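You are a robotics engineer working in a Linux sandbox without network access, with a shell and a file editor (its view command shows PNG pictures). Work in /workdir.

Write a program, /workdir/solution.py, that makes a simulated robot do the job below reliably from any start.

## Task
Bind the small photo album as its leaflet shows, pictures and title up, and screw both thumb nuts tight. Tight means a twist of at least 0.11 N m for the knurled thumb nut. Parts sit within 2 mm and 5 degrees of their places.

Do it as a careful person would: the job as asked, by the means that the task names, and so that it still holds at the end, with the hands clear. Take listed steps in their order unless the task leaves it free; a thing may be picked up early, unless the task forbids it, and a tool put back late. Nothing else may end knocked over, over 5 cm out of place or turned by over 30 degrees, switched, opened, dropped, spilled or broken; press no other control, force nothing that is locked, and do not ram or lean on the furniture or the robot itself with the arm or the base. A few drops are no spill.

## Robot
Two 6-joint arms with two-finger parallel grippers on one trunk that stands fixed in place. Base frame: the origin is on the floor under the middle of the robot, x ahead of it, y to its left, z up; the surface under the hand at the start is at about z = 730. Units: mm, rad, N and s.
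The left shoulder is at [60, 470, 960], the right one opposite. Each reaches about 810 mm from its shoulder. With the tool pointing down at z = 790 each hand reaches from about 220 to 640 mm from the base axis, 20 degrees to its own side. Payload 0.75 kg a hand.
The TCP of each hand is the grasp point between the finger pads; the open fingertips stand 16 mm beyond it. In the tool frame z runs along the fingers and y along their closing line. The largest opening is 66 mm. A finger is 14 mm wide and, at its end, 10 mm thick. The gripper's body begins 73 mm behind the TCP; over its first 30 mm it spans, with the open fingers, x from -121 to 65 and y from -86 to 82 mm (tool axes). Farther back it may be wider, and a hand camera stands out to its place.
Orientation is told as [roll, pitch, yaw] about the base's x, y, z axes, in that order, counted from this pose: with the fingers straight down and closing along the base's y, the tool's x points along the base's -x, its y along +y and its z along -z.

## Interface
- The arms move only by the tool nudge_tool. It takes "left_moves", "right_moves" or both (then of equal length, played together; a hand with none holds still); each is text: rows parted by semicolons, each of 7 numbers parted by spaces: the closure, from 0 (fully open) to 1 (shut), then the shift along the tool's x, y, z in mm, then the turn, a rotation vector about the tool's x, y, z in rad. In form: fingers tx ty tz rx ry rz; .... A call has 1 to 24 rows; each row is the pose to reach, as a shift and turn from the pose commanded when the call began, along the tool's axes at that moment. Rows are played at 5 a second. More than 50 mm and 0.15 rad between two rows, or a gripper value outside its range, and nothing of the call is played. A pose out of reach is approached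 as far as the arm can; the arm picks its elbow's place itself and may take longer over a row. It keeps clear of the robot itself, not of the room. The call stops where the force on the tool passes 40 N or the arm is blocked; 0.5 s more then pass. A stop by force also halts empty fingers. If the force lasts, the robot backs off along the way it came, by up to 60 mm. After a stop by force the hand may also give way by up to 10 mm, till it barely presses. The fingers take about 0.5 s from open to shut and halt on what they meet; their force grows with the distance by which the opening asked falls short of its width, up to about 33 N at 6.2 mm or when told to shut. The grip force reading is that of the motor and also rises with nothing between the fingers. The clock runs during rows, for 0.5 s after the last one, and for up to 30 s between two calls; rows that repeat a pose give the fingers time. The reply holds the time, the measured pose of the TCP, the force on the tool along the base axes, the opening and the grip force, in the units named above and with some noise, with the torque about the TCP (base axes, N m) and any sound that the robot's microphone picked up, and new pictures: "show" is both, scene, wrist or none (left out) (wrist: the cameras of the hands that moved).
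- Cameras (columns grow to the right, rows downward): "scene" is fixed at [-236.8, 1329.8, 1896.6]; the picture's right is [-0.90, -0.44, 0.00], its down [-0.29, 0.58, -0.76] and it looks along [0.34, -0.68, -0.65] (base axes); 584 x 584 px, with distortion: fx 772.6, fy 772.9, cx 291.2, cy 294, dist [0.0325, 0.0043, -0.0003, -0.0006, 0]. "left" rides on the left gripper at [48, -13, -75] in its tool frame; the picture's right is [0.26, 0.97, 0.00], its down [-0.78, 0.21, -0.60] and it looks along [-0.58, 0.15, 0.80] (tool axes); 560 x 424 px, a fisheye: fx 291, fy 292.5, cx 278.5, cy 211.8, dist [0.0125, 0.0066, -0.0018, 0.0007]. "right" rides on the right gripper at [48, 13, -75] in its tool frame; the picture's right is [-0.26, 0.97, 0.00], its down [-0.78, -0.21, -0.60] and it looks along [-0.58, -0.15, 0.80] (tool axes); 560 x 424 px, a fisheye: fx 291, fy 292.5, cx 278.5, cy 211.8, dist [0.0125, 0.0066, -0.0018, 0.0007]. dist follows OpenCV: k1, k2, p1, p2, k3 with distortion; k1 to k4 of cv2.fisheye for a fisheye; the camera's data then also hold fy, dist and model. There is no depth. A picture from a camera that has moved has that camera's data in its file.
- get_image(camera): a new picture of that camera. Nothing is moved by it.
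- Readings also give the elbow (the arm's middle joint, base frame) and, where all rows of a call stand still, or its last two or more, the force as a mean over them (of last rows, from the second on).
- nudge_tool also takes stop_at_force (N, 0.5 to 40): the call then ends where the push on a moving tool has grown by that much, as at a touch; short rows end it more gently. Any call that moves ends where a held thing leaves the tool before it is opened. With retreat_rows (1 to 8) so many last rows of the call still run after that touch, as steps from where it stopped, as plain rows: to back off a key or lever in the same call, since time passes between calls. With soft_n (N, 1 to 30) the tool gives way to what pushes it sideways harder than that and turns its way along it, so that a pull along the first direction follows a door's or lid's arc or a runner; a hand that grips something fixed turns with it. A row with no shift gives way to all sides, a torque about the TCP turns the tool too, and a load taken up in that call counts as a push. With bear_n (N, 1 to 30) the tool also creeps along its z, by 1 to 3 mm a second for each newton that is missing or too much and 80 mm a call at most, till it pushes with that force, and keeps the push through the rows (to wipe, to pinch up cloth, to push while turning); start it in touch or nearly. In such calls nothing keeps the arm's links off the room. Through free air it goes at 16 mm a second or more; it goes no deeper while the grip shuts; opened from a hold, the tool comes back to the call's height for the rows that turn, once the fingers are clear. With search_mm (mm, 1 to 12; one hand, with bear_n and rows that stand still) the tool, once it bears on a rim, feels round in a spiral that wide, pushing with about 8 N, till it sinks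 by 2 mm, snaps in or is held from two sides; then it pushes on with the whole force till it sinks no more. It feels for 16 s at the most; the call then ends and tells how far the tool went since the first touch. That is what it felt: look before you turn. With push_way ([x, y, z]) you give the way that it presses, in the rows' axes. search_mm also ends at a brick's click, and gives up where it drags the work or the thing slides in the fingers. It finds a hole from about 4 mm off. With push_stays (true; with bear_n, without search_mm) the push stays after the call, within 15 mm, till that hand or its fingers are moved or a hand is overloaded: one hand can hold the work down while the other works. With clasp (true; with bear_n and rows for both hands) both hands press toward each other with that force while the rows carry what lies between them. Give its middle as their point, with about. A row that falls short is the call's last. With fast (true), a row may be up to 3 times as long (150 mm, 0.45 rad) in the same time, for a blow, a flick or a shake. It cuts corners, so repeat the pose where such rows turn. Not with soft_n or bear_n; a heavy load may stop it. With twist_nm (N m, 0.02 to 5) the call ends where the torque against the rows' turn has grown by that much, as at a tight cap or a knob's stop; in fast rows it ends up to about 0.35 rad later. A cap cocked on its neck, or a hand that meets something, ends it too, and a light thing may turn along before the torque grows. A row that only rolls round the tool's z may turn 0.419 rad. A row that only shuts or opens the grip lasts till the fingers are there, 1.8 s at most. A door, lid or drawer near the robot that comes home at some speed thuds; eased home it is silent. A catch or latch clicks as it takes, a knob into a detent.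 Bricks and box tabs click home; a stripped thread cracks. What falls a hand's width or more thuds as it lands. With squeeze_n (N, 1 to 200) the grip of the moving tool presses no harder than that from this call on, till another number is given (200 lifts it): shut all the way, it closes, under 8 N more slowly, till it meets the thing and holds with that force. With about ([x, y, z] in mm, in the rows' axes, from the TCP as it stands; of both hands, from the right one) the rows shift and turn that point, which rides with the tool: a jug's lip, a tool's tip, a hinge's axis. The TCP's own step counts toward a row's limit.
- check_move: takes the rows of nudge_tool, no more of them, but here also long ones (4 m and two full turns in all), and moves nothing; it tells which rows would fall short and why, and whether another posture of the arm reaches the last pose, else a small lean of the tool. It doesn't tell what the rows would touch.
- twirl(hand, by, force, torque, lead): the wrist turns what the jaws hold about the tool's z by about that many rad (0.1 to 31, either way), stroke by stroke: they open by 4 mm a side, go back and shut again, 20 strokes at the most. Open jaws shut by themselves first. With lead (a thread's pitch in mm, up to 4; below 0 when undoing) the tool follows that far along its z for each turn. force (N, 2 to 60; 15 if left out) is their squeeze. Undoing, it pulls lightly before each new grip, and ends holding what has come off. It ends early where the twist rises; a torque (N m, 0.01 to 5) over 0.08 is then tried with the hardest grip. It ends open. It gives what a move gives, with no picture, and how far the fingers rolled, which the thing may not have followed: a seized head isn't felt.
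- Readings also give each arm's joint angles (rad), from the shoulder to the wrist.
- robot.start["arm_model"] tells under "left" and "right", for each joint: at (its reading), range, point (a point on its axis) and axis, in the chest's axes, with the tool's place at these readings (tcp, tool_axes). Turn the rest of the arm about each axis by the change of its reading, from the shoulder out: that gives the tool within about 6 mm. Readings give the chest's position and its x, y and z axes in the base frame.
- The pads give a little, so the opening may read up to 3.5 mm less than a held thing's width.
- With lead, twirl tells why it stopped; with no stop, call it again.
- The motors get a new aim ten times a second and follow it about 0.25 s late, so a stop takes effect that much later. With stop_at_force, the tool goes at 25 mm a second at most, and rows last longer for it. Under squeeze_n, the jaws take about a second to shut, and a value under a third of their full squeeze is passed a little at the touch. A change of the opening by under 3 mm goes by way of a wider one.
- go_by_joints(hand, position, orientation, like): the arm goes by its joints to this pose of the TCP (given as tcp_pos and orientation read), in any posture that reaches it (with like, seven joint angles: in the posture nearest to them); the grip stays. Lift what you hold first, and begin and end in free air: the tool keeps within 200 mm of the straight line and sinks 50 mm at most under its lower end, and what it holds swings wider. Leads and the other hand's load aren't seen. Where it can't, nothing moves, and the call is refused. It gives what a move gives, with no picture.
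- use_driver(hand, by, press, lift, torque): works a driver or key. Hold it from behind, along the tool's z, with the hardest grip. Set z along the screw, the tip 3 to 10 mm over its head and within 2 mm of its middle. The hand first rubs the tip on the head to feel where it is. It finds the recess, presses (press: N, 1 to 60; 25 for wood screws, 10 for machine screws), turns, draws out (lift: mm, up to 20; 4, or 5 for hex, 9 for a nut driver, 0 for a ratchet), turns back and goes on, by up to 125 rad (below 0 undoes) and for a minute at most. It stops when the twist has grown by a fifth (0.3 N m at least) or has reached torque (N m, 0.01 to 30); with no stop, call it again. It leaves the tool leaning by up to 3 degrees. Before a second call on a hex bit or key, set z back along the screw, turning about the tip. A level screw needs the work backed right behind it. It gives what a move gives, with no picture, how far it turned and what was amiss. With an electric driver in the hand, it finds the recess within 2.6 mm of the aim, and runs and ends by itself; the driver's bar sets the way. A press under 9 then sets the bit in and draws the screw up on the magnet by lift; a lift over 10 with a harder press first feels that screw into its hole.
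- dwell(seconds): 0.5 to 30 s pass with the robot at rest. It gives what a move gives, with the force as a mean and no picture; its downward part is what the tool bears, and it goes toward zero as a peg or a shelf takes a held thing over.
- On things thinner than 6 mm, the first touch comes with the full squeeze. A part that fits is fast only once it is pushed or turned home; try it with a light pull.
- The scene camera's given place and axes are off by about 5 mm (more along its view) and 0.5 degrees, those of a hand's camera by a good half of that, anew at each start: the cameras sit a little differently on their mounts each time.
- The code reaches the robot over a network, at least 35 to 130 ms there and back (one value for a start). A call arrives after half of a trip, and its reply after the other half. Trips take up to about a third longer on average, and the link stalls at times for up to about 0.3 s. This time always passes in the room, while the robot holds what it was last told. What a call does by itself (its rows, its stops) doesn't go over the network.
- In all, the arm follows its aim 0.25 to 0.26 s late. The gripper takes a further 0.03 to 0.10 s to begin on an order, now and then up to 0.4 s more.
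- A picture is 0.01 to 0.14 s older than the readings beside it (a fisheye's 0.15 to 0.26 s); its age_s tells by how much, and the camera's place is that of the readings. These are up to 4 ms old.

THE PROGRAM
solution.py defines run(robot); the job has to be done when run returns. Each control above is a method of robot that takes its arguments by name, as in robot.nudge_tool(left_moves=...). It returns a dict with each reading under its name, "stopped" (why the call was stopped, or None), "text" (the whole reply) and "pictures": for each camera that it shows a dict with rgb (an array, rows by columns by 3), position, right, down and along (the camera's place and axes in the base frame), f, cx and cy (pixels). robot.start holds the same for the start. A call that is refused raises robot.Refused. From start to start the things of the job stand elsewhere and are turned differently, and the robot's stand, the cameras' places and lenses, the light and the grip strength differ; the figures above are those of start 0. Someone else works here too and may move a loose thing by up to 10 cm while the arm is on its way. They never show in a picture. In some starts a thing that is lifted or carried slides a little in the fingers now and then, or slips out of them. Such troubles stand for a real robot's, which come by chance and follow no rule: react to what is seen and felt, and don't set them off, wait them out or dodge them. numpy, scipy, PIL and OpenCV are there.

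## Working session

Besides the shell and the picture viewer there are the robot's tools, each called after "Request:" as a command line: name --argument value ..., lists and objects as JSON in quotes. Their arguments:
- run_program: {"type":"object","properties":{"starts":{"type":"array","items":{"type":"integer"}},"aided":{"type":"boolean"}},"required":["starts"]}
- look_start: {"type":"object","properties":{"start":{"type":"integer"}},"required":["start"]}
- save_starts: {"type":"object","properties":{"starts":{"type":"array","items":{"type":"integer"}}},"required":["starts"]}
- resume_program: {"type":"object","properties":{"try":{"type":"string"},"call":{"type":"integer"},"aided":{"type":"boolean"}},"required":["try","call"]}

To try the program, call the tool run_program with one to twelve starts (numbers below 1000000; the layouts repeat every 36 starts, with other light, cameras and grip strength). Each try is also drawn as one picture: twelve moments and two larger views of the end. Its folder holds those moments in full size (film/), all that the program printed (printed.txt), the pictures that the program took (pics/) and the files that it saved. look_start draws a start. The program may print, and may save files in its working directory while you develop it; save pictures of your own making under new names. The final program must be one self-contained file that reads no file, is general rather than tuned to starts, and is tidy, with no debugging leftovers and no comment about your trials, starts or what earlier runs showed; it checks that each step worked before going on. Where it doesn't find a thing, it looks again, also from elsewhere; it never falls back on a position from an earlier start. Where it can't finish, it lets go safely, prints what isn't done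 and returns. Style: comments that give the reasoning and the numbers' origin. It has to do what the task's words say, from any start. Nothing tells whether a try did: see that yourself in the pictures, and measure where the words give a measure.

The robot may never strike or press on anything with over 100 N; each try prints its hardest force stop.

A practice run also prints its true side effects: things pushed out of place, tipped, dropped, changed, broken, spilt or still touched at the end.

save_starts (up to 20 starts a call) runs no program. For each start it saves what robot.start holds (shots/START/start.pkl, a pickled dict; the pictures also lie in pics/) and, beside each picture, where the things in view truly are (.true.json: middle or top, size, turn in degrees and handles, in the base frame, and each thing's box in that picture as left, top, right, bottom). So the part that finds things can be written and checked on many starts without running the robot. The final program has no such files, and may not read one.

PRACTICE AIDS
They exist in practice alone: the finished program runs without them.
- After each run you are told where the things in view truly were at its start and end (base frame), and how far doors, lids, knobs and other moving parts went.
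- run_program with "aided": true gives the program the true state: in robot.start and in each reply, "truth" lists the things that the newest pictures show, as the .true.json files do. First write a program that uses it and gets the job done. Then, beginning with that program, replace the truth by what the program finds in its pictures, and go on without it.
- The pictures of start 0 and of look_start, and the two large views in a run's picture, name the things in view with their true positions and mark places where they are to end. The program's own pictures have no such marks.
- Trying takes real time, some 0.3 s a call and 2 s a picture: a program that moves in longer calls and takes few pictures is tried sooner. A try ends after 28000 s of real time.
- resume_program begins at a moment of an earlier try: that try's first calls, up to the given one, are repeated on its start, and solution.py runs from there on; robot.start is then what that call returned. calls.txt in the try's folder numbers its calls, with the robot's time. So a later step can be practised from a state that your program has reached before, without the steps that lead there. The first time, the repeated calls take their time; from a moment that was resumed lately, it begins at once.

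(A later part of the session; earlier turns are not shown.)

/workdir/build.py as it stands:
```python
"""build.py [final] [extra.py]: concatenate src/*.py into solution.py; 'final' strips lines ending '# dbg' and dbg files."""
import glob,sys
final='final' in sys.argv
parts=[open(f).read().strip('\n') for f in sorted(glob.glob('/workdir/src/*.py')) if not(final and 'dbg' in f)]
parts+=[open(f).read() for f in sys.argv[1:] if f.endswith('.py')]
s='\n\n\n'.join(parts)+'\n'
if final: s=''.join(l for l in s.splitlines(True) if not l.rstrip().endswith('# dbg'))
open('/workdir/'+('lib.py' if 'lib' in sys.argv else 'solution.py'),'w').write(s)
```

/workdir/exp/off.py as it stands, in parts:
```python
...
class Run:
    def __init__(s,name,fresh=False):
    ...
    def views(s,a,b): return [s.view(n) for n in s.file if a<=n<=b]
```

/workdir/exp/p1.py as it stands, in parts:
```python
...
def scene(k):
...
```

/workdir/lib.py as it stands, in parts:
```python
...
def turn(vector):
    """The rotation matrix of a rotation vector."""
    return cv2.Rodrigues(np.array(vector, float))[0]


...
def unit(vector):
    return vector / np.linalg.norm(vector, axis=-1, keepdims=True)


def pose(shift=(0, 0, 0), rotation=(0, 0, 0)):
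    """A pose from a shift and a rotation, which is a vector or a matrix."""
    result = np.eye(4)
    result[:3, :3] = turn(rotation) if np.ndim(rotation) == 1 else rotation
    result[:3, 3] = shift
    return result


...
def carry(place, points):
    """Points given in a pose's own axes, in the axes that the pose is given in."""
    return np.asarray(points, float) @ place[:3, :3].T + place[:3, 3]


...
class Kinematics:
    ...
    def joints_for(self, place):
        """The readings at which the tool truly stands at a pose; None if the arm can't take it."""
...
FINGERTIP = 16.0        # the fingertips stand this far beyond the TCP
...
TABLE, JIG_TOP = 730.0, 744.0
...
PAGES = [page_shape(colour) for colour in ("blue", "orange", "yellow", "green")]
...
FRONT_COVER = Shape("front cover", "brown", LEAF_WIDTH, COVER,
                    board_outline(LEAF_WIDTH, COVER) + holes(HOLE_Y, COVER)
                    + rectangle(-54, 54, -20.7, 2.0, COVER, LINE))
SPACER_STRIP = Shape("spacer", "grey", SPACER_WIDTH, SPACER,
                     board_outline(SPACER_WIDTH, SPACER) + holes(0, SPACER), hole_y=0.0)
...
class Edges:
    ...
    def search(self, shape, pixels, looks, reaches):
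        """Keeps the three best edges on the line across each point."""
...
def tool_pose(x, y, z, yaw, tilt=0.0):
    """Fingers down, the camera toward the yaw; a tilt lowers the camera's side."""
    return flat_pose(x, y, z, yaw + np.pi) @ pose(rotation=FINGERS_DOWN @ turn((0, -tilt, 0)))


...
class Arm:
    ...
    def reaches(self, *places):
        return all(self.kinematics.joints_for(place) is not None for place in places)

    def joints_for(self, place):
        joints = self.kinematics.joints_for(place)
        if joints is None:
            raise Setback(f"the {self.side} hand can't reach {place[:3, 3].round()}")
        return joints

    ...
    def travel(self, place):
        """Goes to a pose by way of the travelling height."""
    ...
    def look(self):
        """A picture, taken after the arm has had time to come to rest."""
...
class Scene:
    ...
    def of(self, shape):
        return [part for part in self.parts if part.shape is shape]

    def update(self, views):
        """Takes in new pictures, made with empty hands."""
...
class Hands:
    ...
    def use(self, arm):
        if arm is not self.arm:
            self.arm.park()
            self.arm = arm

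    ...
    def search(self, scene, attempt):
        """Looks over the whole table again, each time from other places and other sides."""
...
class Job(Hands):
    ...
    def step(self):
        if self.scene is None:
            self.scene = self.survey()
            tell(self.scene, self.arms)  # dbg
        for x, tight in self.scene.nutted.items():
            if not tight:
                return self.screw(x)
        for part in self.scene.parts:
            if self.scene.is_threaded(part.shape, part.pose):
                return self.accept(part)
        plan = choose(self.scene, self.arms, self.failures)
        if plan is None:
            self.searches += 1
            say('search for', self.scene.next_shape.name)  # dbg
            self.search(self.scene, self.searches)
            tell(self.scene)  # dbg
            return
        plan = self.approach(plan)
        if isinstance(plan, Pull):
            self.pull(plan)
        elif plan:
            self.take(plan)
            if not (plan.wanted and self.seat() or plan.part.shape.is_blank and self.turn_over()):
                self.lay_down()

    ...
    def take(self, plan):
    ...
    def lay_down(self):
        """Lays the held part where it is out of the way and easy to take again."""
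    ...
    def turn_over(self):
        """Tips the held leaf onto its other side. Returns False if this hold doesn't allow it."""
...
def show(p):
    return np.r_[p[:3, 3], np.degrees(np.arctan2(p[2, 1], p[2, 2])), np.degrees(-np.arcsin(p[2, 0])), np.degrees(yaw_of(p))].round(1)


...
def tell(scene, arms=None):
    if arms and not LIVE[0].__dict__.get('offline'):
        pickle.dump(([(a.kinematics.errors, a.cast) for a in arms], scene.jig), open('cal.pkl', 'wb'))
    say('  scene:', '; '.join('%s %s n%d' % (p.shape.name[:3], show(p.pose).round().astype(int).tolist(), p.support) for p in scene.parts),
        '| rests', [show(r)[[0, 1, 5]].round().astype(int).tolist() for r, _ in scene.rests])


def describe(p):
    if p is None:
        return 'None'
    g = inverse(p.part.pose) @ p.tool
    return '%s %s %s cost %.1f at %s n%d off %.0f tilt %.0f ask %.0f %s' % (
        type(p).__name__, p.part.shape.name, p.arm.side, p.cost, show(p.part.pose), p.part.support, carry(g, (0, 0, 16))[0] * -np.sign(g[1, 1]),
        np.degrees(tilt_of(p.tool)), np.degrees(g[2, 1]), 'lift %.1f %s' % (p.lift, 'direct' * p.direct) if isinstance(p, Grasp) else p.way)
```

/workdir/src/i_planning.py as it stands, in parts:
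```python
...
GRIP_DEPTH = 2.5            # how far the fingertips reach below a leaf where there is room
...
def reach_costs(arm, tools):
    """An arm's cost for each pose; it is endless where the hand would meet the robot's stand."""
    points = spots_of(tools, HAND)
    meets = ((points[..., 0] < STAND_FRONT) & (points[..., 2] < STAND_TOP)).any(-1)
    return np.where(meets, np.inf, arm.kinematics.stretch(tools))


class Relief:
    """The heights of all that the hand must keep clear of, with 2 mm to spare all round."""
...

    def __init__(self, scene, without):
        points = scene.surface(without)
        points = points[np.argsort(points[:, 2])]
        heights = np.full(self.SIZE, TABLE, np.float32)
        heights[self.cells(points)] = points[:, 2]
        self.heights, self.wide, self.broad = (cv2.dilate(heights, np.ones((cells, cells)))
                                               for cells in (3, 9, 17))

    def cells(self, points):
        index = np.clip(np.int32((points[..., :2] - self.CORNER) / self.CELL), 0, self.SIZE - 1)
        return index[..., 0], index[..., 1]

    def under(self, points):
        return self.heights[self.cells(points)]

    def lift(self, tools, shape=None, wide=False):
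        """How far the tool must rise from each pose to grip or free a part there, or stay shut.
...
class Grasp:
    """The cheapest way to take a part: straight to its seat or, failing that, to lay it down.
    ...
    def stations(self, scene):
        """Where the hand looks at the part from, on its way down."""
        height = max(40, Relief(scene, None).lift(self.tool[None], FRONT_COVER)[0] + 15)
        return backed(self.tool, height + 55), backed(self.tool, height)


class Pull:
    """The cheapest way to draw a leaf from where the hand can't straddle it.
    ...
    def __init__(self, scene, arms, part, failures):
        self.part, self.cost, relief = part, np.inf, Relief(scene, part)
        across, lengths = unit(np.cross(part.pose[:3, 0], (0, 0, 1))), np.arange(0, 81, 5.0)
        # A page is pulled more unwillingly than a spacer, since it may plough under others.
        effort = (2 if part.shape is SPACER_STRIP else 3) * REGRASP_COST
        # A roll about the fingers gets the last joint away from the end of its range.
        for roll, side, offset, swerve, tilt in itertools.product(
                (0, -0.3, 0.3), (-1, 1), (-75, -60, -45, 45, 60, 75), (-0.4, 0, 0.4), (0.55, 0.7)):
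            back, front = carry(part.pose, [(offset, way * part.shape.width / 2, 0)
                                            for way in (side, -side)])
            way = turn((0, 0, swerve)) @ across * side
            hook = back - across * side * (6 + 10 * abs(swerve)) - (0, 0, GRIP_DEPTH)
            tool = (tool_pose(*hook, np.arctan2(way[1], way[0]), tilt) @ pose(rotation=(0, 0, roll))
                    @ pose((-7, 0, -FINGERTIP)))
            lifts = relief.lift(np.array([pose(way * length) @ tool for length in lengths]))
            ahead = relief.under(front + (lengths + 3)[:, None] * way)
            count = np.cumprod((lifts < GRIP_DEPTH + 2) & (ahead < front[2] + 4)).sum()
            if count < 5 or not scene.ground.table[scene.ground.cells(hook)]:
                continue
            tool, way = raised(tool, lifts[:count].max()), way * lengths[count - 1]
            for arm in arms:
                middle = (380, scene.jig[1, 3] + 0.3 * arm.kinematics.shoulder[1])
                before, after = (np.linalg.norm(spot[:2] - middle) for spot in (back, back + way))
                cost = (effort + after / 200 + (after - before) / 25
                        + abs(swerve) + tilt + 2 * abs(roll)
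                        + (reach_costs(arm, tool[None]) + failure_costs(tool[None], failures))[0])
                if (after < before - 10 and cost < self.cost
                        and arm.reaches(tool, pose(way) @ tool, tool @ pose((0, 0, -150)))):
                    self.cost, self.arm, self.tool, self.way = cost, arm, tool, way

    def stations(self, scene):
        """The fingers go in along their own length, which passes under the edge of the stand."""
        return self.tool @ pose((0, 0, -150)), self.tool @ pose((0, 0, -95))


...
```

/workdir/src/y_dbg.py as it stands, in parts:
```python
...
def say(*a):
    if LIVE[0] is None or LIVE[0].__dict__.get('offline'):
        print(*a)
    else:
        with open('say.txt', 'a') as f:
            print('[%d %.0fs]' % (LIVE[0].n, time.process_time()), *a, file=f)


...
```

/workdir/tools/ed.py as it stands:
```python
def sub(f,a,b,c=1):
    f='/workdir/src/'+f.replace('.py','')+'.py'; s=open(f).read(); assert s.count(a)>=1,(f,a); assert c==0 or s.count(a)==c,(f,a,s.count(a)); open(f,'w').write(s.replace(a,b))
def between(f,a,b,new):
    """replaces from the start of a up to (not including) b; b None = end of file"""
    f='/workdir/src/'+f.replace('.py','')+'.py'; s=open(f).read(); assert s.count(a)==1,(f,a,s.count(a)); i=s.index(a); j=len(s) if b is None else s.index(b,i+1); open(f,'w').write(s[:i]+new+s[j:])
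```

```bash
cd /workdir/exp; cat > t24.py <<'EOF'
from off import *
import time
np.set_printoptions(precision=2)
R=Run('026_start8'); sc=R.scene
sc.update(R.views(1,45)); tell(sc)
part=sc.of(SPACER_STRIP)[-1]; sc.parts=[part]; scene=sc
relief=Relief(scene, part)
across, lengths = unit(np.cross(part.pose[:3, 0], (0, 0, 1))), np.arange(0, 81, 5.0)
for roll, side, offset, swerve, tilt in itertools.product((0, -0.3, 0.3), (1,), (-75, -60, -45, 45, 60, 75), (-0.4, 0, 0.4), (0.55, 0.7)):
    back, front = carry(part.pose, [(offset, way * part.shape.width / 2, 0) for way in (side, -side)])
    way = turn((0, 0, swerve)) @ across * side
    hook = back - across * side * (6 + 10 * abs(swerve)) - (0, 0, GRIP_DEPTH)
    tool = (tool_pose(*hook, np.arctan2(way[1], way[0]), tilt) @ pose(rotation=(0, 0, roll)) @ pose((-7, 0, -FINGERTIP)))
    lifts = relief.lift(np.array([pose(way * length) @ tool for length in lengths]))
    ahead = relief.under(front + (lengths + 3)[:, None] * way)
    count = np.cumprod((lifts < GRIP_DEPTH + 2) & (ahead < front[2] + 4)).sum()
    if tilt==.55: print(roll,offset,swerve,tilt,hook,count,lifts[:3],ahead[:3],scene.ground.table[scene.ground.cells(hook)],[ (a.reaches(tool), reach_costs(a,tool[None])[0].round(1)) for a in R.arms[:1]])
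EOF
OMP_NUM_THREADS=1 python t24.py
```

```text
  scene: blu [438, 128, 746, -1, 0, 179] n554; spa [473, 194, 745, 1, 0, 176] n337; spa [358, 287, 746, -3, 0, 85] n259; spa [268, 226, 743, -12, -8, 88] n226; spa [199, 322, 728, -2, 0, 77] n189; ora [485, -172, 742, 20, 0, 2] n181; yel [452, 313, 739, 0, -6, -174] n470; gre [483, -98, 738, -20, 0, -178] n221; fro [480, 5, 746, 0, 0, 2] n551; thu [344, -139, 729, -2, -1, 0] n110; thu [231, -129, 729, 3, -3, 0] n75 | rests [[483, 5, 93], [293, 291, 176]]
0 -75 -0.4 0.55 [165.64 252.12 725.24] 0 [4.76 4.76 4.76] [730. 730. 730.] 0.0 [(False, np.float64(inf))]
0 -75 0 0.55 [169.55 251.25 725.24] 0 [4.76 4.76 4.76] [730. 730. 730.] 0.0 [(True, np.float64(inf))]
0 -75 0.4 0.55 [165.64 252.12 725.24] 0 [4.76 4.76 4.76] [730. 730. 730.] 0.0 [(True, np.float64(inf))]
0 -60 -0.4 0.55 [168.91 266.76 725.23] 0 [4.77 4.77 4.77] [730. 730. 730.] 0.0 [(False, np.float64(inf))]
0 -60 0 0.55 [172.82 265.89 725.23] 0 [4.77 4.77 4.77] [730. 730. 730.] 0.0 [(True, np.float64(inf))]
0 -60 0.4 0.55 [168.91 266.76 725.23] 0 [4.77 4.77 4.77] [730. 730. 730.] 0.0 [(True, np.float64(inf))]
0 -45 -0.4 0.55 [172.18 281.4  725.22] 0 [4.78 4.78 4.78] [730. 730. 730.] 0.0 [(False, np.float64(inf))]
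0 -45 0 0.55 [176.09 280.53 725.22] 0 [4.78 4.78 4.78] [730. 730. 730.] 0.0 [(True, np.float64(inf))]
0 -45 0.4 0.55 [172.18 281.4  725.22] 0 [4.78 4.78 4.78] [730. 730. 730.] 0.0 [(True, np.float64(inf))]
0 45 -0.4 0.55 [191.81 369.23 725.16] 0 [4.84 4.84 4.84] [730. 730. 730.] 1.0 [(False, np.float64(inf))]
0 45 0 0.55 [195.71 368.36 725.16] 0 [4.84 4.84 4.84] [730. 730. 730.] 1.0 [(False, np.float64(0.1))]
0 45 0.4 0.55 [191.81 369.23 725.16] 0 [4.84 4.84 4.84] [730. 730. 730.] 1.0 [(False, np.float64(0.2))]
0 60 -0.4 0.55 [195.08 383.87 725.15] 0 [4.85 4.85 4.85] [730. 730. 730.] 1.0 [(False, np.float64(inf))]
0 60 0 0.55 [198.98 383.   725.15] 0 [4.85 4.85 4.85] [730. 730. 730.] 1.0 [(False, np.float64(0.1))]
0 60 0.4 0.55 [195.08 383.87 725.15] 0 [4.85 4.85 4.85] [730. 730. 730.] 1.0 [(False, np.float64(0.2))]
0 75 -0.4 0.55 [198.35 398.51 725.14] 0 [4.86 4.86 4.86] [730. 730. 730.] 1.0 [(False, np.float64(inf))]
0 75 0 0.55 [202.25 397.64 725.14] 0 [4.86 4.86 4.86] [730. 730. 730.] 1.0 [(False, np.float64(0.1))]
0 75 0.4 0.55 [198.35 398.51 725.14] 0 [4.86 4.86 4.86] [730. 730. 730.] 1.0 [(False, np.float64(0.2))]
-0.3 -75 -0.4 0.55 [165.64 252.12 725.24] 0 [6.23 6.23 6.23] [730. 730. 730.] 0.0 [(True, np.float64(inf))]
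-0.3 -75 0 0.55 [169.55 251.25 725.24] 0 [6.23 6.23 6.23] [730. 730. 730.] 0.0 [(True, np.float64(inf))]
-0.3 -75 0.4 0.55 [165.64 252.12 725.24] 0 [6.23 6.23 6.23] [730. 730. 730.] 0.0 [(True, np.float64(inf))]
-0.3 -60 -0.4 0.55 [168.91 266.76 725.23] 0 [6.24 6.24 6.24] [730. 730. 730.] 0.0 [(True, np.float64(inf))]
-0.3 -60 0 0.55 [172.82 265.89 725.23] 0 [6.24 6.24 6.24] [730. 730. 730.] 0.0 [(True, np.float64(inf))]
-0.3 -60 0.4 0.55 [168.91 266.76 725.23] 0 [6.24 6.24 6.24] [730. 730. 730.] 0.0 [(True, np.float64(inf))]
-0.3 -45 -0.4 0.55 [172.18 281.4  725.22] 0 [6.25 6.25 6.25] [730. 730. 730.] 0.0 [(True, np.float64(inf))]
-0.3 -45 0 0.55 [176.09 280.53 725.22] 0 [6.25 6.25 6.25] [730. 730. 730.] 0.0 [(True, np.float64(inf))]
-0.3 -45 0.4 0.55 [172.18 281.4  725.22] 0 [6.25 6.25 6.25] [730. 730. 730.] 0.0 [(True, np.float64(inf))]
-0.3 45 -0.4 0.55 [191.81 369.23 725.16] 0 [6.31 6.31 6.31] [730. 730. 730.] 1.0 [(True, np.float64(inf))]
-0.3 45 0 0.55 [195.71 368.36 725.16] 0 [6.31 6.31 6.31] [730. 730. 730.] 1.0 [(True, np.float64(0.1))]
-0.3 45 0.4 0.55 [191.81 369.23 725.16] 0 [6.31 6.31 6.31] [730. 730. 730.] 1.0 [(True, np.float64(inf))]
-0.3 60 -0.4 0.55 [195.08 383.87 725.15] 0 [6.32 6.32 6.32] [730. 730. 730.] 1.0 [(True, np.float64(inf))]
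-0.3 60 0 0.55 [198.98 383.   725.15] 0 [6.32 6.32 6.32] [730. 730. 730.] 1.0 [(True, np.float64(0.1))]
-0.3 60 0.4 0.55 [195.08 383.87 725.15] 0 [6.32 6.32 6.32] [730. 730. 730.] 1.0 [(True, np.float64(0.2))]
-0.3 75 -0.4 0.55 [198.35 398.51 725.14] 0 [6.33 6.33 6.33] [730. 730. 730.] 1.0 [(True, np.float64(0.1))]
-0.3 75 0 0.55 [202.25 397.64 725.14] 0 [6.33 6.33 6.33] [730. 730. 730.] 1.0 [(True, np.float64(0.1))]
-0.3 75 0.4 0.55 [198.35 398.51 725.14] 0 [6.33 6.33 6.33] [730. 730. 730.] 1.0 [(True, np.float64(0.2))]
0.3 -75 -0.4 0.55 [165.64 252.12 725.24] 0 [6.23 6.23 6.23] [730. 730. 730.] 0.0 [(True, np.float64(inf))]
0.3 -75 0 0.55 [169.55 251.25 725.24] 0 [6.23 6.23 6.23] [730. 730. 730.] 0.0 [(False, np.float64(inf))]
0.3 -75 0.4 0.55 [165.64 252.12 725.24] 0 [6.23 6.23 6.23] [730. 730. 730.] 0.0 [(False, np.float64(inf))]
0.3 -60 -0.4 0.55 [168.91 266.76 725.23] 0 [6.24 6.24 6.24] [730. 730. 730.] 0.0 [(True, np.float64(inf))]
0.3 -60 0 0.55 [172.82 265.89 725.23] 0 [6.24 6.24 6.24] [730. 730. 730.] 0.0 [(False, np.float64(inf))]
0.3 -60 0.4 0.55 [168.91 266.76 725.23] 0 [6.24 6.24 6.24] [730. 730. 730.] 0.0 [(False, np.float64(inf))]
0.3 -45 -0.4 0.55 [172.18 281.4  725.22] 0 [6.25 6.25 6.25] [730. 730. 730.] 0.0 [(True, np.float64(inf))]
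0.3 -45 0 0.55 [176.09 280.53 725.22] 0 [6.25 6.25 6.25] [730. 730. 730.] 0.0 [(False, np.float64(inf))]
0.3 -45 0.4 0.55 [172.18 281.4  725.22] 0 [6.25 6.25 6.25] [730. 730. 730.] 0.0 [(False, np.float64(inf))]
0.3 45 -0.4 0.55 [191.81 369.23 725.16] 0 [6.31 6.31 6.31] [730. 730. 730.] 1.0 [(True, np.float64(inf))]
0.3 45 0 0.55 [195.71 368.36 725.16] 0 [6.31 6.31 6.31] [730. 730. 730.] 1.0 [(True, np.float64(0.1))]
0.3 45 0.4 0.55 [191.81 369.23 725.16] 0 [6.31 6.31 6.31] [730. 730. 730.] 1.0 [(True, np.float64(0.3))]
0.3 60 -0.4 0.55 [195.08 383.87 725.15] 0 [6.32 6.32 6.32] [730. 730. 730.] 1.0 [(True, np.float64(inf))]
0.3 60 0 0.55 [198.98 383.   725.15] 0 [6.32 6.32 6.32] [730. 730. 730.] 1.0 [(True, np.float64(0.1))]
0.3 60 0.4 0.55 [195.08 383.87 725.15] 0 [6.32 6.32 6.32] [730. 730. 730.] 1.0 [(True, np.float64(0.2))]
0.3 75 -0.4 0.55 [198.35 398.51 725.14] 0 [6.33 6.33 6.33] [730. 730. 730.] 1.0 [(True, np.float64(inf))]
0.3 75 0 0.55 [202.25 397.64 725.14] 0 [6.33 6.33 6.33] [730. 730. 730.] 1.0 [(True, np.float64(0.1))]
0.3 75 0.4 0.55 [198.35 398.51 725.14] 0 [6.33 6.33 6.33] [730. 730. 730.] 1.0 [(True, np.float64(0.2))]
```

```bash
cd /workdir; PYTHONPATH=tools python - <<'EOF'
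from ed import *
sub('i_planning','''    def __init__(self, scene, without):
        points''','''    def __init__(self, scene, without, floor=TABLE):
        points''')
sub('i_planning','heights = np.full(self.SIZE, TABLE, np.float32)','heights = np.full(self.SIZE, floor, np.float32)')
sub('i_planning','''        self.part, self.cost, relief = part, np.inf, Relief(scene, part)
''','''        # Heights are off by a millimetre or two, but the table is never above what lies on it.
        self.part, self.cost, relief = part, np.inf, Relief(scene, part, min(TABLE, part.pose[2, 3]))
''')
sub('i_planning','count = np.cumprod((lifts < GRIP_DEPTH + 2) & (ahead < front[2] + 4)).sum()','''count = np.cumprod((lifts < GRIP_DEPTH + 2 + 5 * abs(roll))
                               & (ahead < front[2] + 4)).sum()''')
EOF
python build.py lib; cd exp; cat > t24.py <<'EOF'
from off import *
import time
np.set_printoptions(precision=2)
R=Run('026_start8'); sc=R.scene
sc.update(R.views(1,45)); tell(sc)
p=sc.of(SPACER_STRIP)[-1]; sc.parts=[p]
t=time.time(); u=Pull(sc,R.arms,p,[]); print(show(p.pose),u.cost<1e9 and describe(u),time.time()-t)
print(show(u.tool),u.arm.joints_for(u.tool))
EOF
OMP_NUM_THREADS=1 python t24.py; cat hard.py | head -30; python hard.py
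```

```text
  scene: blu [438, 128, 746, -1, 0, 179] n554; spa [473, 194, 745, 1, 0, 176] n337; spa [358, 287, 746, -3, 0, 85] n259; spa [268, 226, 743, -12, -8, 88] n226; spa [199, 322, 728, -2, 0, 77] n189; ora [485, -172, 742, 20, 0, 2] n181; yel [452, 313, 739, 0, -6, -174] n470; gre [483, -98, 738, -20, 0, -178] n221; fro [480, 5, 746, 0, 0, 2] n551; thu [344, -139, 729, -2, -1, 0] n110; thu [231, -129, 729, 3, -3, 0] n75 | rests [[483, 5, 93], [293, 291, 176]]
[199.1 321.5 727.9  -2.    0.   77.4] Pull spacer left cost 8.2 at [199.1 321.5 727.9  -2.    0.   77.4] n189 off 58 tilt 30 ask -9 [ 78.08 -17.44   0.  ] 0.4736607074737549
[ 201.1  380.4  746.6 -169.7   30.     7.3] [ 0.41  0.45  2.41  0.21  0.84 -2.81]
from lay import truth
import numpy as np
for k in range(36):
    T=truth(k);j=[t for t in T if 'back c' in t['name']][0]
    out=[]
    for t in T:
        if not any(w in t['name'] for w in('page','spacer','front cover','nut')) or 'rest' in t['name']: continue
        c=t['centre'];d=min(np.hypot(c[0]-60,c[1]-470),np.hypot(c[0]-60,c[1]+470))
        tl=min(t['tilt'],180-t['tilt'])
        if c[0]<270 and 'nut' not in t['name'] or d>570 or tl>12:
            out.append('%s(%d,%d,%d y%d t%d d%d)'%(t['name'].replace('album ','').replace('knurled thumb ','')[:3],*c,t['yaw'],t['tilt'],d))
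    print(k,'jig',np.round(j['centre'][:2]).astype(int),' '.join(out))
0 jig [285 100] spa(252,415,747 y119 t0 d199) gre(479,-5,748 y-1 t0 d625) fro(482,84,748 y-1 t0 d571)
1 jig [335 -50] ora(332,-247,744 y-13 t23 d351) spa(561,60,747 y8 t0 d647) gre(555,-184,748 y-3 t0 d571) fro(524,7,748 y179 t0 d655)
2 jig [285   0] ora(426,-235,745 y177 t23 d434) spa(239,366,745 y-79 t9 d207) gre(420,-136,754 y-7 t15 d491) fro(457,-13,748 y-5 t0 d605) nut(356,-131,747 y-54 t15 d450)
3 jig [335   0] ora(516,-107,748 y-129 t0 d582) fro(527,45,748 y12 t0 d631) nut(641,-145,737 y-130 t0 d665)
4 jig [335   0] spa(257,313,731 y-103 t0 d251) fro(520,10,748 y0 t0 d650)
5 jig [285 100] spa(246,390,755 y-93 t9 d202) gre(481,19,748 y-4 t0 d616)
6 jig [335   0] blu(469,52,747 y179 t10 d584) gre(529,-111,748 y2 t0 d590) spa(588,208,740 y-101 t18 d589) fro(527,-22,748 y2 t0 d647)
7 jig [285 100] spa(233,368,747 y-86 t0 d200) ora(470,-68,748 y0 t0 d574) spa(200,303,731 y-88 t0 d217) yel(415,371,747 y101 t14 d368) gre(470,21,748 y0 t0 d608) fro(533,159,743 y-87 t18 d566)
8 jig [285   0] spa(197,321,731 y78 t0 d202) spa(265,226,744 y-92 t9 d318) gre(482,-83,748 y2 t0 d572) fro(479,5,748 y2 t0 d625)
9 jig [285  50] spa(209,403,747 y-66 t0 d163) fro(486,40,748 y3 t0 d605)
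10 jig [335   0] blu(443,388,741 y-89 t16 d391) ora(458,73,746 y108 t15 d562) gre(511,-185,744 y82 t14 d533) spa(476,97,747 y53 t15 d558)
11 jig [285 100] gre(525,91,744 y87 t9 d599) nut(544,11,737 y58 t0 d667)
12 jig [385   0] gre(562,-95,748 y-7 t0 d626) fro(528,26,748 y15 t0 d645) nut(630,-210,737 y-57 t0 d626)
13 jig [335 -50] gre(550,-139,748 y-3 t0 d591) fro(558,162,748 y128 t0 d585)
14 jig [385  50] blu(555,135,748 y7 t0 d597) ora(589,-130,748 y7 t0 d628) yel(524,334,748 y121 t23 d483) gre(578,-42,748 y7 t0 d671) fro(566,47,748 y7 t0 d659)
15 jig [335  50] ora(567,-123,748 y7 t0 d614) spa(261,363,747 y-65 t0 d227) gre(557,-35,748 y7 t0 d660) fro(546,53,748 y7 t0 d640)
16 jig [385 100] blu(580,187,748 y-3 t0 d592) ora(516,-119,746 y-178 t22 d575) gre(569,9,748 y-3 t0 d686) fro(575,98,748 y-3 t0 d635) nut(442,-30,737 y141 t0 d582)
17 jig [285 100] spa(220,369,747 y-83 t0 d189) spa(264,375,747 y-83 t0 d225) gre(452,9,748 y-1 t0 d605)
18 jig [335   0] blu(520,99,748 y0 t0 d590) spa(256,301,731 y80 t0 d258) gre(520,-79,748 y0 t0 d603) fro(520,10,748 y0 t0 d650) nut(592,34,737 y-139 t0 d687)
19 jig [335 -50] blu(496,29,748 y8 t10 d620) ora(329,-236,740 y166 t14 d356) spa(325,278,759 y-62 t16 d327) yel(399,243,745 y8 t14 d407) fro(548,-50,748 y3 t0 d643)
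20 jig [385   0] spa(523,62,747 y171 t0 d617) gre(566,-87,748 y4 t0 d634) fro(560,1,748 y4 t0 d685)
21 jig [285 100] spa(216,392,747 y-96 t0 d174) ora(466,-67,748 y-2 t0 d572) spa(260,383,747 y-99 t0 d218) yel(506,297,747 y111 t13 d478) gre(469,22,748 y-2 t0 d606)
22 jig [335 -50] fro(503,-48,748 y3 t0 d611) nut(665,-230,737 y-34 t0 d650)
23 jig [ 385 -100] blu(559,70,748 y4 t0 d639) gre(625,-225,747 y96 t21 d615) spa(595,185,740 y61 t10 d606) fro(578,-89,748 y-2 t0 d643)
24 jig [335 100] gre(525,18,748 y-2 t0 d648) fro(527,107,748 y-2 t0 d591) nut(631,-107,737 y-145 t0 d676) nut(299,-127,738 y-31 t87 d418)
25 jig [285  50] spa(202,-43,731 y-88 t0 d449) spa(200,275,731 y-79 t180 d240) gre(500,-18,748 y0 t0 d630) spa(237,363,747 y95 t0 d206) fro(501,71,748 y0 t0 d594) nut(354,-109,747 y78 t18 d465)
26 jig [335 100] gre(520,30,748 y3 t0 d636) fro(514,119,748 y3 t0 d573)
27 jig [335 -50] spa(263,211,749 y53 t2 d329) gre(537,-99,748 y0 t0 d604) fro(538,-10,748 y0 t0 d663) nut(395,-264,738 y-15 t87 d393)
28 jig [285 100] ora(474,-73,748 y-4 t0 d573) spa(442,470,736 y106 t16 d382) yel(400,432,751 y143 t16 d342) spa(544,355,741 y-112 t60 d497) gre(480,16,748 y-4 t0 d618)
29 jig [335 -50] blu(538,51,748 y2 t0 d635) spa(255,116,731 y-88 t0 d404) gre(545,-127,748 y2 t0 d594) fro(542,-38,748 y2 t0 d647)
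30 jig [335 -50] gre(520,-129,748 y0 t0 d572) fro(532,-40,748 y-167 t0 d638) nut(413,-6,737 y152 t0 d583) nut(599,-250,737 y-137 t0 d582)
31 jig [285 100] blu(392,445,746 y-95 t21 d332) spa(231,467,731 y-104 t0 d171) ora(245,-100,738 y32 t5 d413) gre(470,21,748 y0 t0 d608) nut(551,-120,737 y88 t0 d602)
32 jig [385 -50] ora(551,-130,748 y15 t0 d597) gre(568,-39,748 y3 t0 d666) fro(563,50,748 y3 t0 d655)
33 jig [335   0] blu(534,104,748 y1 t0 d598) spa(268,339,731 y-84 t0 d245) gre(536,-74,748 y1 t0 d619) fro(535,15,748 y1 t0 d657)
34 jig [385  50] gre(570,-29,748 y0 t0 d674) spa(584,179,747 y-178 t0 d599) fro(570,60,748 y0 t0 d654) nut(484,-20,737 y-49 t0 d618)
35 jig [ 335 -150] spa(247,-63,731 y84 t0 d447) yel(466,167,743 y143 t22 d506) spa(514,31,747 y3 t0 d631) fro(563,-105,748 y125 t0 d621)
```

```bash
cd /workdir; cat >> src/y_dbg.py <<'EOF'


TOPPLE = {3: PAGES[0], 20: FRONT_COVER}


def topple(job):
    import re
    m = re.search(r'start(\d+)', os.getcwd())
    say('cwd', os.getcwd())
    shape = TOPPLE.get(m and int(m.group(1)))
    if not shape:
        return

    def plan():
        shape.is_blank = True
        p = Grasp(job.scene, job.arms, job.scene.of(shape)[0], [], [])
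        shape.is_blank = False
        say('TOPPLE', describe(p))
        return p
    for _ in range(2):
        p = plan()
        job.use(p.arm)
        views = []
        for st in p.stations(job.scene):
            job.arm.travel(st)
            views.append(job.arm.look())
        job.scene.update(views)
        p = plan()
        job.use(p.arm)
        job.arm.travel(p.stations(job.scene)[1])
        job.take(p)
        if job.turn_over():
            return
        job.lay_down()
EOF
PYTHONPATH=tools python - <<'EOF'
from ed import *
sub('k_job','''            tell(self.scene, self.arms)  # dbg
''','''            tell(self.scene, self.arms)  # dbg
            topple(self)  # dbg
''')
EOF
python build.py; python build.py lib; python -c "import lib"; grep -l "cwd" -r runs/026_start0 | head; head -c 600 runs/026_start0/printed.txt
```

```text
runs/026_start0/pics/493_left.png
runs/026_start0/pics/540_left.png
runs/026_start0/pics/096_left.png
setbacks 0 calls 750 cpu 83
The album is bound.
```

Request:
run_program --starts '[2,3,8,10,16,17,18,19,20,21,23,25]' --aided true

```text
start 2: the program crashed; ended at 693 s after 370 calls; force stops 0; side effects: none; picture: runs/027_start2/film.png
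truly, at the start (base frame, mm): blue album page middle [464.0, 76.0, 748.0], turned -5.0 degrees; album spacer middle [328.0, 396.0, 734.0], turned -7.0 degrees; orange album page middle [426.0, -235.0, 745.0], turned 177.0 degrees; album spacer middle [239.0, 366.0, 745.0], turned -79.0 degrees; yellow album page middle [404.0, 295.0, 742.0], turned -160.0 degrees; album spacer middle [303.0, 302.0, 747.0], turned -92.0 degrees; green album page middle [420.0, -136.0, 754.0], turned -7.0 degrees; album spacer middle [281.0, 253.0, 747.0], turned 86.0 degrees; album front cover middle [457.0, -13.0, 748.0], turned -5.0 degrees; knurled thumb nut middle [356.0, -131.0, 747.0], turned -54.0 degrees; knurled thumb nut middle [225.0, -114.0, 737.0], turned 172.0 degrees; spacer rest middle [281.0, 303.0, 738.0], turned -2.0 degrees; album back cover middle [285.0, 0.0, 762.0], turned -90.0 degrees; page rest middle [457.0, -13.0, 738.0], turned -95.0 degrees; pink mailer right inner wall middle [319.0, 418.0, 731.0], turned to 0.0 degrees (shut 90.0, open 0.0); pink mailer right wall top middle [319.0, 448.0, 731.0], turned to -0.0 degrees (shut 90.0, open 0.0)
truly, at the end (base frame, mm): blue album page middle [285.0, 0.0, 750.0], turned -90.0 degrees; album spacer middle [307.0, 1.0, 751.0], turned 90.0 degrees; orange album page middle [285.0, 1.0, 755.0], turned -90.0 degrees; album spacer middle [239.0, 366.0, 745.0], turned -79.0 degrees; yellow album page middle [286.0, 0.0, 760.0], turned -90.0 degrees; album spacer middle [307.0, 0.0, 756.0], turned -90.0 degrees; green album page middle [421.0, -139.0, 748.0], turned -5.0 degrees; album spacer middle [307.0, 1.0, 761.0], turned -90.0 degrees; album front cover middle [457.0, -13.0, 748.0], turned -5.0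 degrees; knurled thumb nut middle [367.0, -67.0, 737.0], turned 128.0 degrees; knurled thumb nut middle [225.0, -114.0, 737.0], turned 172.0 degrees; pink mailer right outer wall middle [319.0, 475.0, 732.0], turned to 0.0 degrees (shut 90.0, open 0.0); pink mailer right wall top middle [319.0, 445.0, 732.0], turned to -0.1 degrees (shut 90.0, open 0.0); pink mailer right back ear middle [394.0, 485.0, 732.0], turned to -0.0 degrees (shut 90.0, open 0.0); pink mailer right inner wall middle [319.0, 415.0, 732.0], turned to 0.1 degrees (shut 90.0, open 0.0); pink mailer right front ear middle [244.0, 485.0, 732.0], turned to -0.0 degrees (shut 90.0, open 0.0)
truly, parts that move: pink mailer right inner wall turns from 90 (shut) to 0 (open) degrees: 0 at the start, 0 to 0.1 on the way, 0.1 at the end; pink mailer right wall top turns from 90 (shut) to 0 (open) degrees: -0 at the start, -0.1 to -0 on the way, -0.1 at the end; pink mailer right outer wall turns from 90 (shut) to 0 (open) degrees: -0 at the start, -0 to -0 on the way, 0 at the end; pink mailer right front ear turns from 90 (shut) to 0 (open) degrees: -0 at the start, -0 to -0 on the way, -0 at the end; pink mailer right back ear turns from 90 (shut) to 0 (open) degrees: 0 at the start, 0 to 0 on the way, -0 at the end; pink mailer right lid wing turns from 90 (shut) to 0 (open) degrees: 0 at the start, 0 to 0 on the way, 0 at the end
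Not done: the green page isn't on the posts; the spacer isn't on the posts; the front cover isn't on the posts; a thumb nut isn't tight; a thumb nut isn't tight.
Traceback (most recent call last):
  File "solution.py", line 2342, in run
    job.work()
    ~~~~~~~~^^
  File "solution.py", line 2303, in work
    self.step()
    ~~~~~~~~~^^
  File "solution.py", line 1944, in step
    self.take(plan)
    ~~~~~~~~~^^^^^^
  File "solution.py", line 1995, in take
    below, under = arm.tool, STAND_FRONT + 5 - carry(part.pose, shape.top(20))[:, 0].min()
                                               ~~~~~~~~~~~~~~~~~~~~~~~~~~~~~~~~~~~~~~~~~^^
ValueError: zero-size array to reduction operation minimum which has no identity

start 3: the program crashed; ended at 1041 s after 585 calls; force stops 0; side effects: none; picture: runs/027_start3/film.png
truly, at the start (base frame, mm): blue album page middle [503.0, 135.0, 748.0], turned -1.0 degrees; album spacer middle [277.0, 323.0, 747.0], turned 70.0 degrees; orange album page middle [516.0, -107.0, 748.0], turned -129.0 degrees; album spacer middle [336.0, 375.0, 743.0], turned 71.0 degrees; yellow album page middle [437.0, 215.0, 750.0], turned -180.0 degrees; album spacer middle [371.0, 281.0, 748.0], turned -90.0 degrees; green album page middle [321.0, -139.0, 737.0], turned 178.0 degrees; album spacer middle [444.0, 340.0, 731.0], turned 92.0 degrees; album front cover middle [527.0, 45.0, 748.0], turned 12.0 degrees; knurled thumb nut middle [641.0, -145.0, 737.0], turned -130.0 degrees; knurled thumb nut middle [414.0, 66.0, 737.0], turned -55.0 degrees; spacer rest middle [350.0, 281.0, 738.0], turned -1.0 degrees; album back cover middle [335.0, 0.0, 762.0], turned -90.0 degrees; pink mailer right inner wall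 middle [373.0, 444.0, 731.0], turned to 0.0 degrees (shut 90.0, open 0.0); pink mailer right wall top middle [373.0, 474.0, 731.0], turned to 0.0 degrees (shut 90.0, open 0.0); page rest middle [520.0, 34.0, 738.0], turned -91.0 degrees
truly, at the end (base frame, mm): blue album page middle [334.0, -1.0, 750.0], turned -90.0 degrees; album spacer middle [356.0, 0.0, 756.0], turned -90.0 degrees; orange album page middle [334.0, 0.0, 755.0], turned -90.0 degrees; album spacer middle [356.0, 0.0, 766.0], turned -90.0 degrees; yellow album page middle [334.0, -1.0, 760.0], turned -90.0 degrees; album spacer middle [356.0, -1.0, 761.0], turned 90.0 degrees; green album page middle [334.0, 0.0, 765.0], turned -90.0 degrees; album spacer middle [356.0, 0.0, 751.0], turned -90.0 degrees; album front cover middle [334.0, -1.0, 770.0], turned -90.0 degrees; knurled thumb nut middle [641.0, -145.0, 737.0], turned -130.0 degrees; knurled thumb nut middle [420.0, 17.0, 737.0], turned -145.0 degrees; pink mailer right front ear middle [299.0, 515.0, 732.0], turned to -0.0 degrees (shut 90.0, open 0.0); pink mailer right outer wall middle [374.0, 505.0, 731.0], turned to -0.0 degrees (shut 90.0, open 0.0); pink mailer right wall top middle [373.0, 474.0, 731.0], turned to 0.0 degrees (shut 90.0, open 0.0); pink mailer right inner wall middle [373.0, 444.0, 731.0], turned to 0.0 degrees (shut 90.0, open 0.0); pink mailer right back ear middle [449.0, 514.0, 732.0], turned to 0.0 degrees (shut 90.0, open 0.0)
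truly, parts that move: pink mailer right inner wall turns from 90 (shut) to 0 (open) degrees: 0 at the start, 0 to 0 on the way, 0 at the end; pink mailer right wall top turns from 90 (shut) to 0 (open) degrees: 0 at the start, 0 to 0 on the way, 0 at the end; pink mailer right back ear turns from 90 (shut) to 0 (open) degrees: 0 at the start, 0 to 0 on the way, 0 at the end; pink mailer right front ear turns from 90 (shut) to 0 (open) degrees: -0 at the start, -0 to -0 on the way, -0 at the end; pink mailer right outer wall turns from 90 (shut) to 0 (open) degrees: -0 at the start, -0 to -0 on the way, -0 at the end; pink mailer right lid wing turns from 90 (shut) to 0 (open) degrees: 0 at the start, 0 to 0 on the way, 0 at the end
Not done: a thumb nut isn't tight; a thumb nut isn't tight.
Traceback (most recent call last):
  File "solution.py", line 2342, in run
    job.work()
    ~~~~~~~~^^
  File "solution.py", line 2303, in work
    self.step()
    ~~~~~~~~~^^
  File "solution.py", line 1944, in step
    self.take(plan)
    ~~~~~~~~~^^^^^^
  File "solution.py", line 1995, in take
    below, under = arm.tool, STAND_FRONT + 5 - carry(part.pose, shape.top(20))[:, 0].min()
                                               ~~~~~~~~~~~~~~~~~~~~~~~~~~~~~~~~~~~~~~~~~^^
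ValueError: zero-size array to reduction operation minimum which has no identity

start 8: the program ran to its end; ended at 1209 s after 597 calls; force stops 0; side effects: none; picture: runs/027_start8/film.png
truly, at the start (base frame, mm): blue album page middle [436.0, 129.0, 748.0], turned 179.0 degrees; album spacer middle [197.0, 321.0, 731.0], turned 78.0 degrees; orange album page middle [485.0, -172.0, 748.0], turned 2.0 degrees; album spacer middle [265.0, 226.0, 744.0], turned -92.0 degrees; yellow album page middle [450.0, 314.0, 742.0], turned -174.0 degrees; album spacer middle [472.0, 195.0, 747.0], turned 176.0 degrees; green album page middle [482.0, -83.0, 748.0], turned 2.0 degrees; album spacer middle [356.0, 288.0, 747.0], turned -95.0 degrees; album front cover middle [479.0, 5.0, 748.0], turned 2.0 degrees; knurled thumb nut middle [231.0, -129.0, 737.0], turned 14.0 degrees; knurled thumb nut middle [344.0, -139.0, 737.0], turned -111.0 degrees; album back cover middle [285.0, 0.0, 762.0], turned -90.0 degrees; spacer rest middle [290.0, 293.0, 738.0], turned -5.0 degrees; page rest middle [479.0, 5.0, 738.0], turned -88.0 degrees; pink mailer right inner wall middle [320.0, 418.0, 731.0], turned to -0.0 degrees (shut 90.0, open 0.0)
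truly, at the end (base frame, mm): blue album page middle [284.0, 0.0, 750.0], turned -90.0 degrees; album spacer middle [197.0, 321.0, 731.0], turned 78.0 degrees; orange album page middle [284.0, 0.0, 755.0], turned -90.0 degrees; album spacer middle [306.0, -1.0, 756.0], turned 90.0 degrees; yellow album page middle [284.0, -1.0, 760.0], turned -90.0 degrees; album spacer middle [306.0, -1.0, 751.0], turned -90.0 degrees; green album page middle [285.0, 0.0, 765.0], turned -90.0 degrees; album spacer middle [306.0, -1.0, 761.0], turned 90.0 degrees; album front cover middle [490.0, 7.0, 748.0], turned -1.0 degrees; knurled thumb nut middle [231.0, -129.0, 737.0], turned 14.0 degrees; knurled thumb nut middle [344.0, -139.0, 737.0], turned -111.0 degrees; pink mailer right outer wall middle [320.0, 479.0, 731.0], turned to -0.0 degrees (shut 90.0, open 0.0); pink mailer right wall top middle [320.0, 448.0, 731.0], turned to -0.0 degrees (shut 90.0, open 0.0); pink mailer right back ear middle [395.0, 489.0, 731.0], turned to 0.0 degrees (shut 90.0, open 0.0); pink mailer right front ear middle [244.0, 489.0, 731.0], turned to -0.0 degrees (shut 90.0, open 0.0); pink mailer right inner wall middle [320.0, 418.0, 731.0], turned to -0.0 degrees (shut 90.0, open 0.0)
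truly, parts that move: pink mailer right inner wall turns from 90 (shut) to 0 (open) degrees: -0 at the start, -0 to -0 on the way, -0 at the end; pink mailer right wall top turns from 90 (shut) to 0 (open) degrees: -0 at the start, -0 to -0 on the way, -0 at the end; pink mailer right outer wall turns from 90 (shut) to 0 (open) degrees: -0 at the start, -0 to -0 on the way, -0 at the end; pink mailer right front ear turns from 90 (shut) to 0 (open) degrees: -0 at the start, -0 to -0 on the way, -0 at the end; pink mailer right back ear turns from 90 (shut) to 0 (open) degrees: 0 at the start, 0 to 0 on the way, 0 at the end; pink mailer right lid wing turns from 90 (shut) to 0 (open) degrees: 0 at the start, 0 to 0 on the way, 0 at the end; pink mailer back wall turns from 90 (shut) to 0 (open) degrees: -0 at the start, -0 to -0 on the way, -0 at the end
setbacks 0 calls 594 cpu 121
Not done: the spacer isn't on the posts; the front cover isn't on the posts; a thumb nut isn't tight; a thumb nut isn't tight.

start 10: the program crashed; ended at 1177 s after 630 calls; force stops 0; side effects: none; picture: runs/027_start10/film.png
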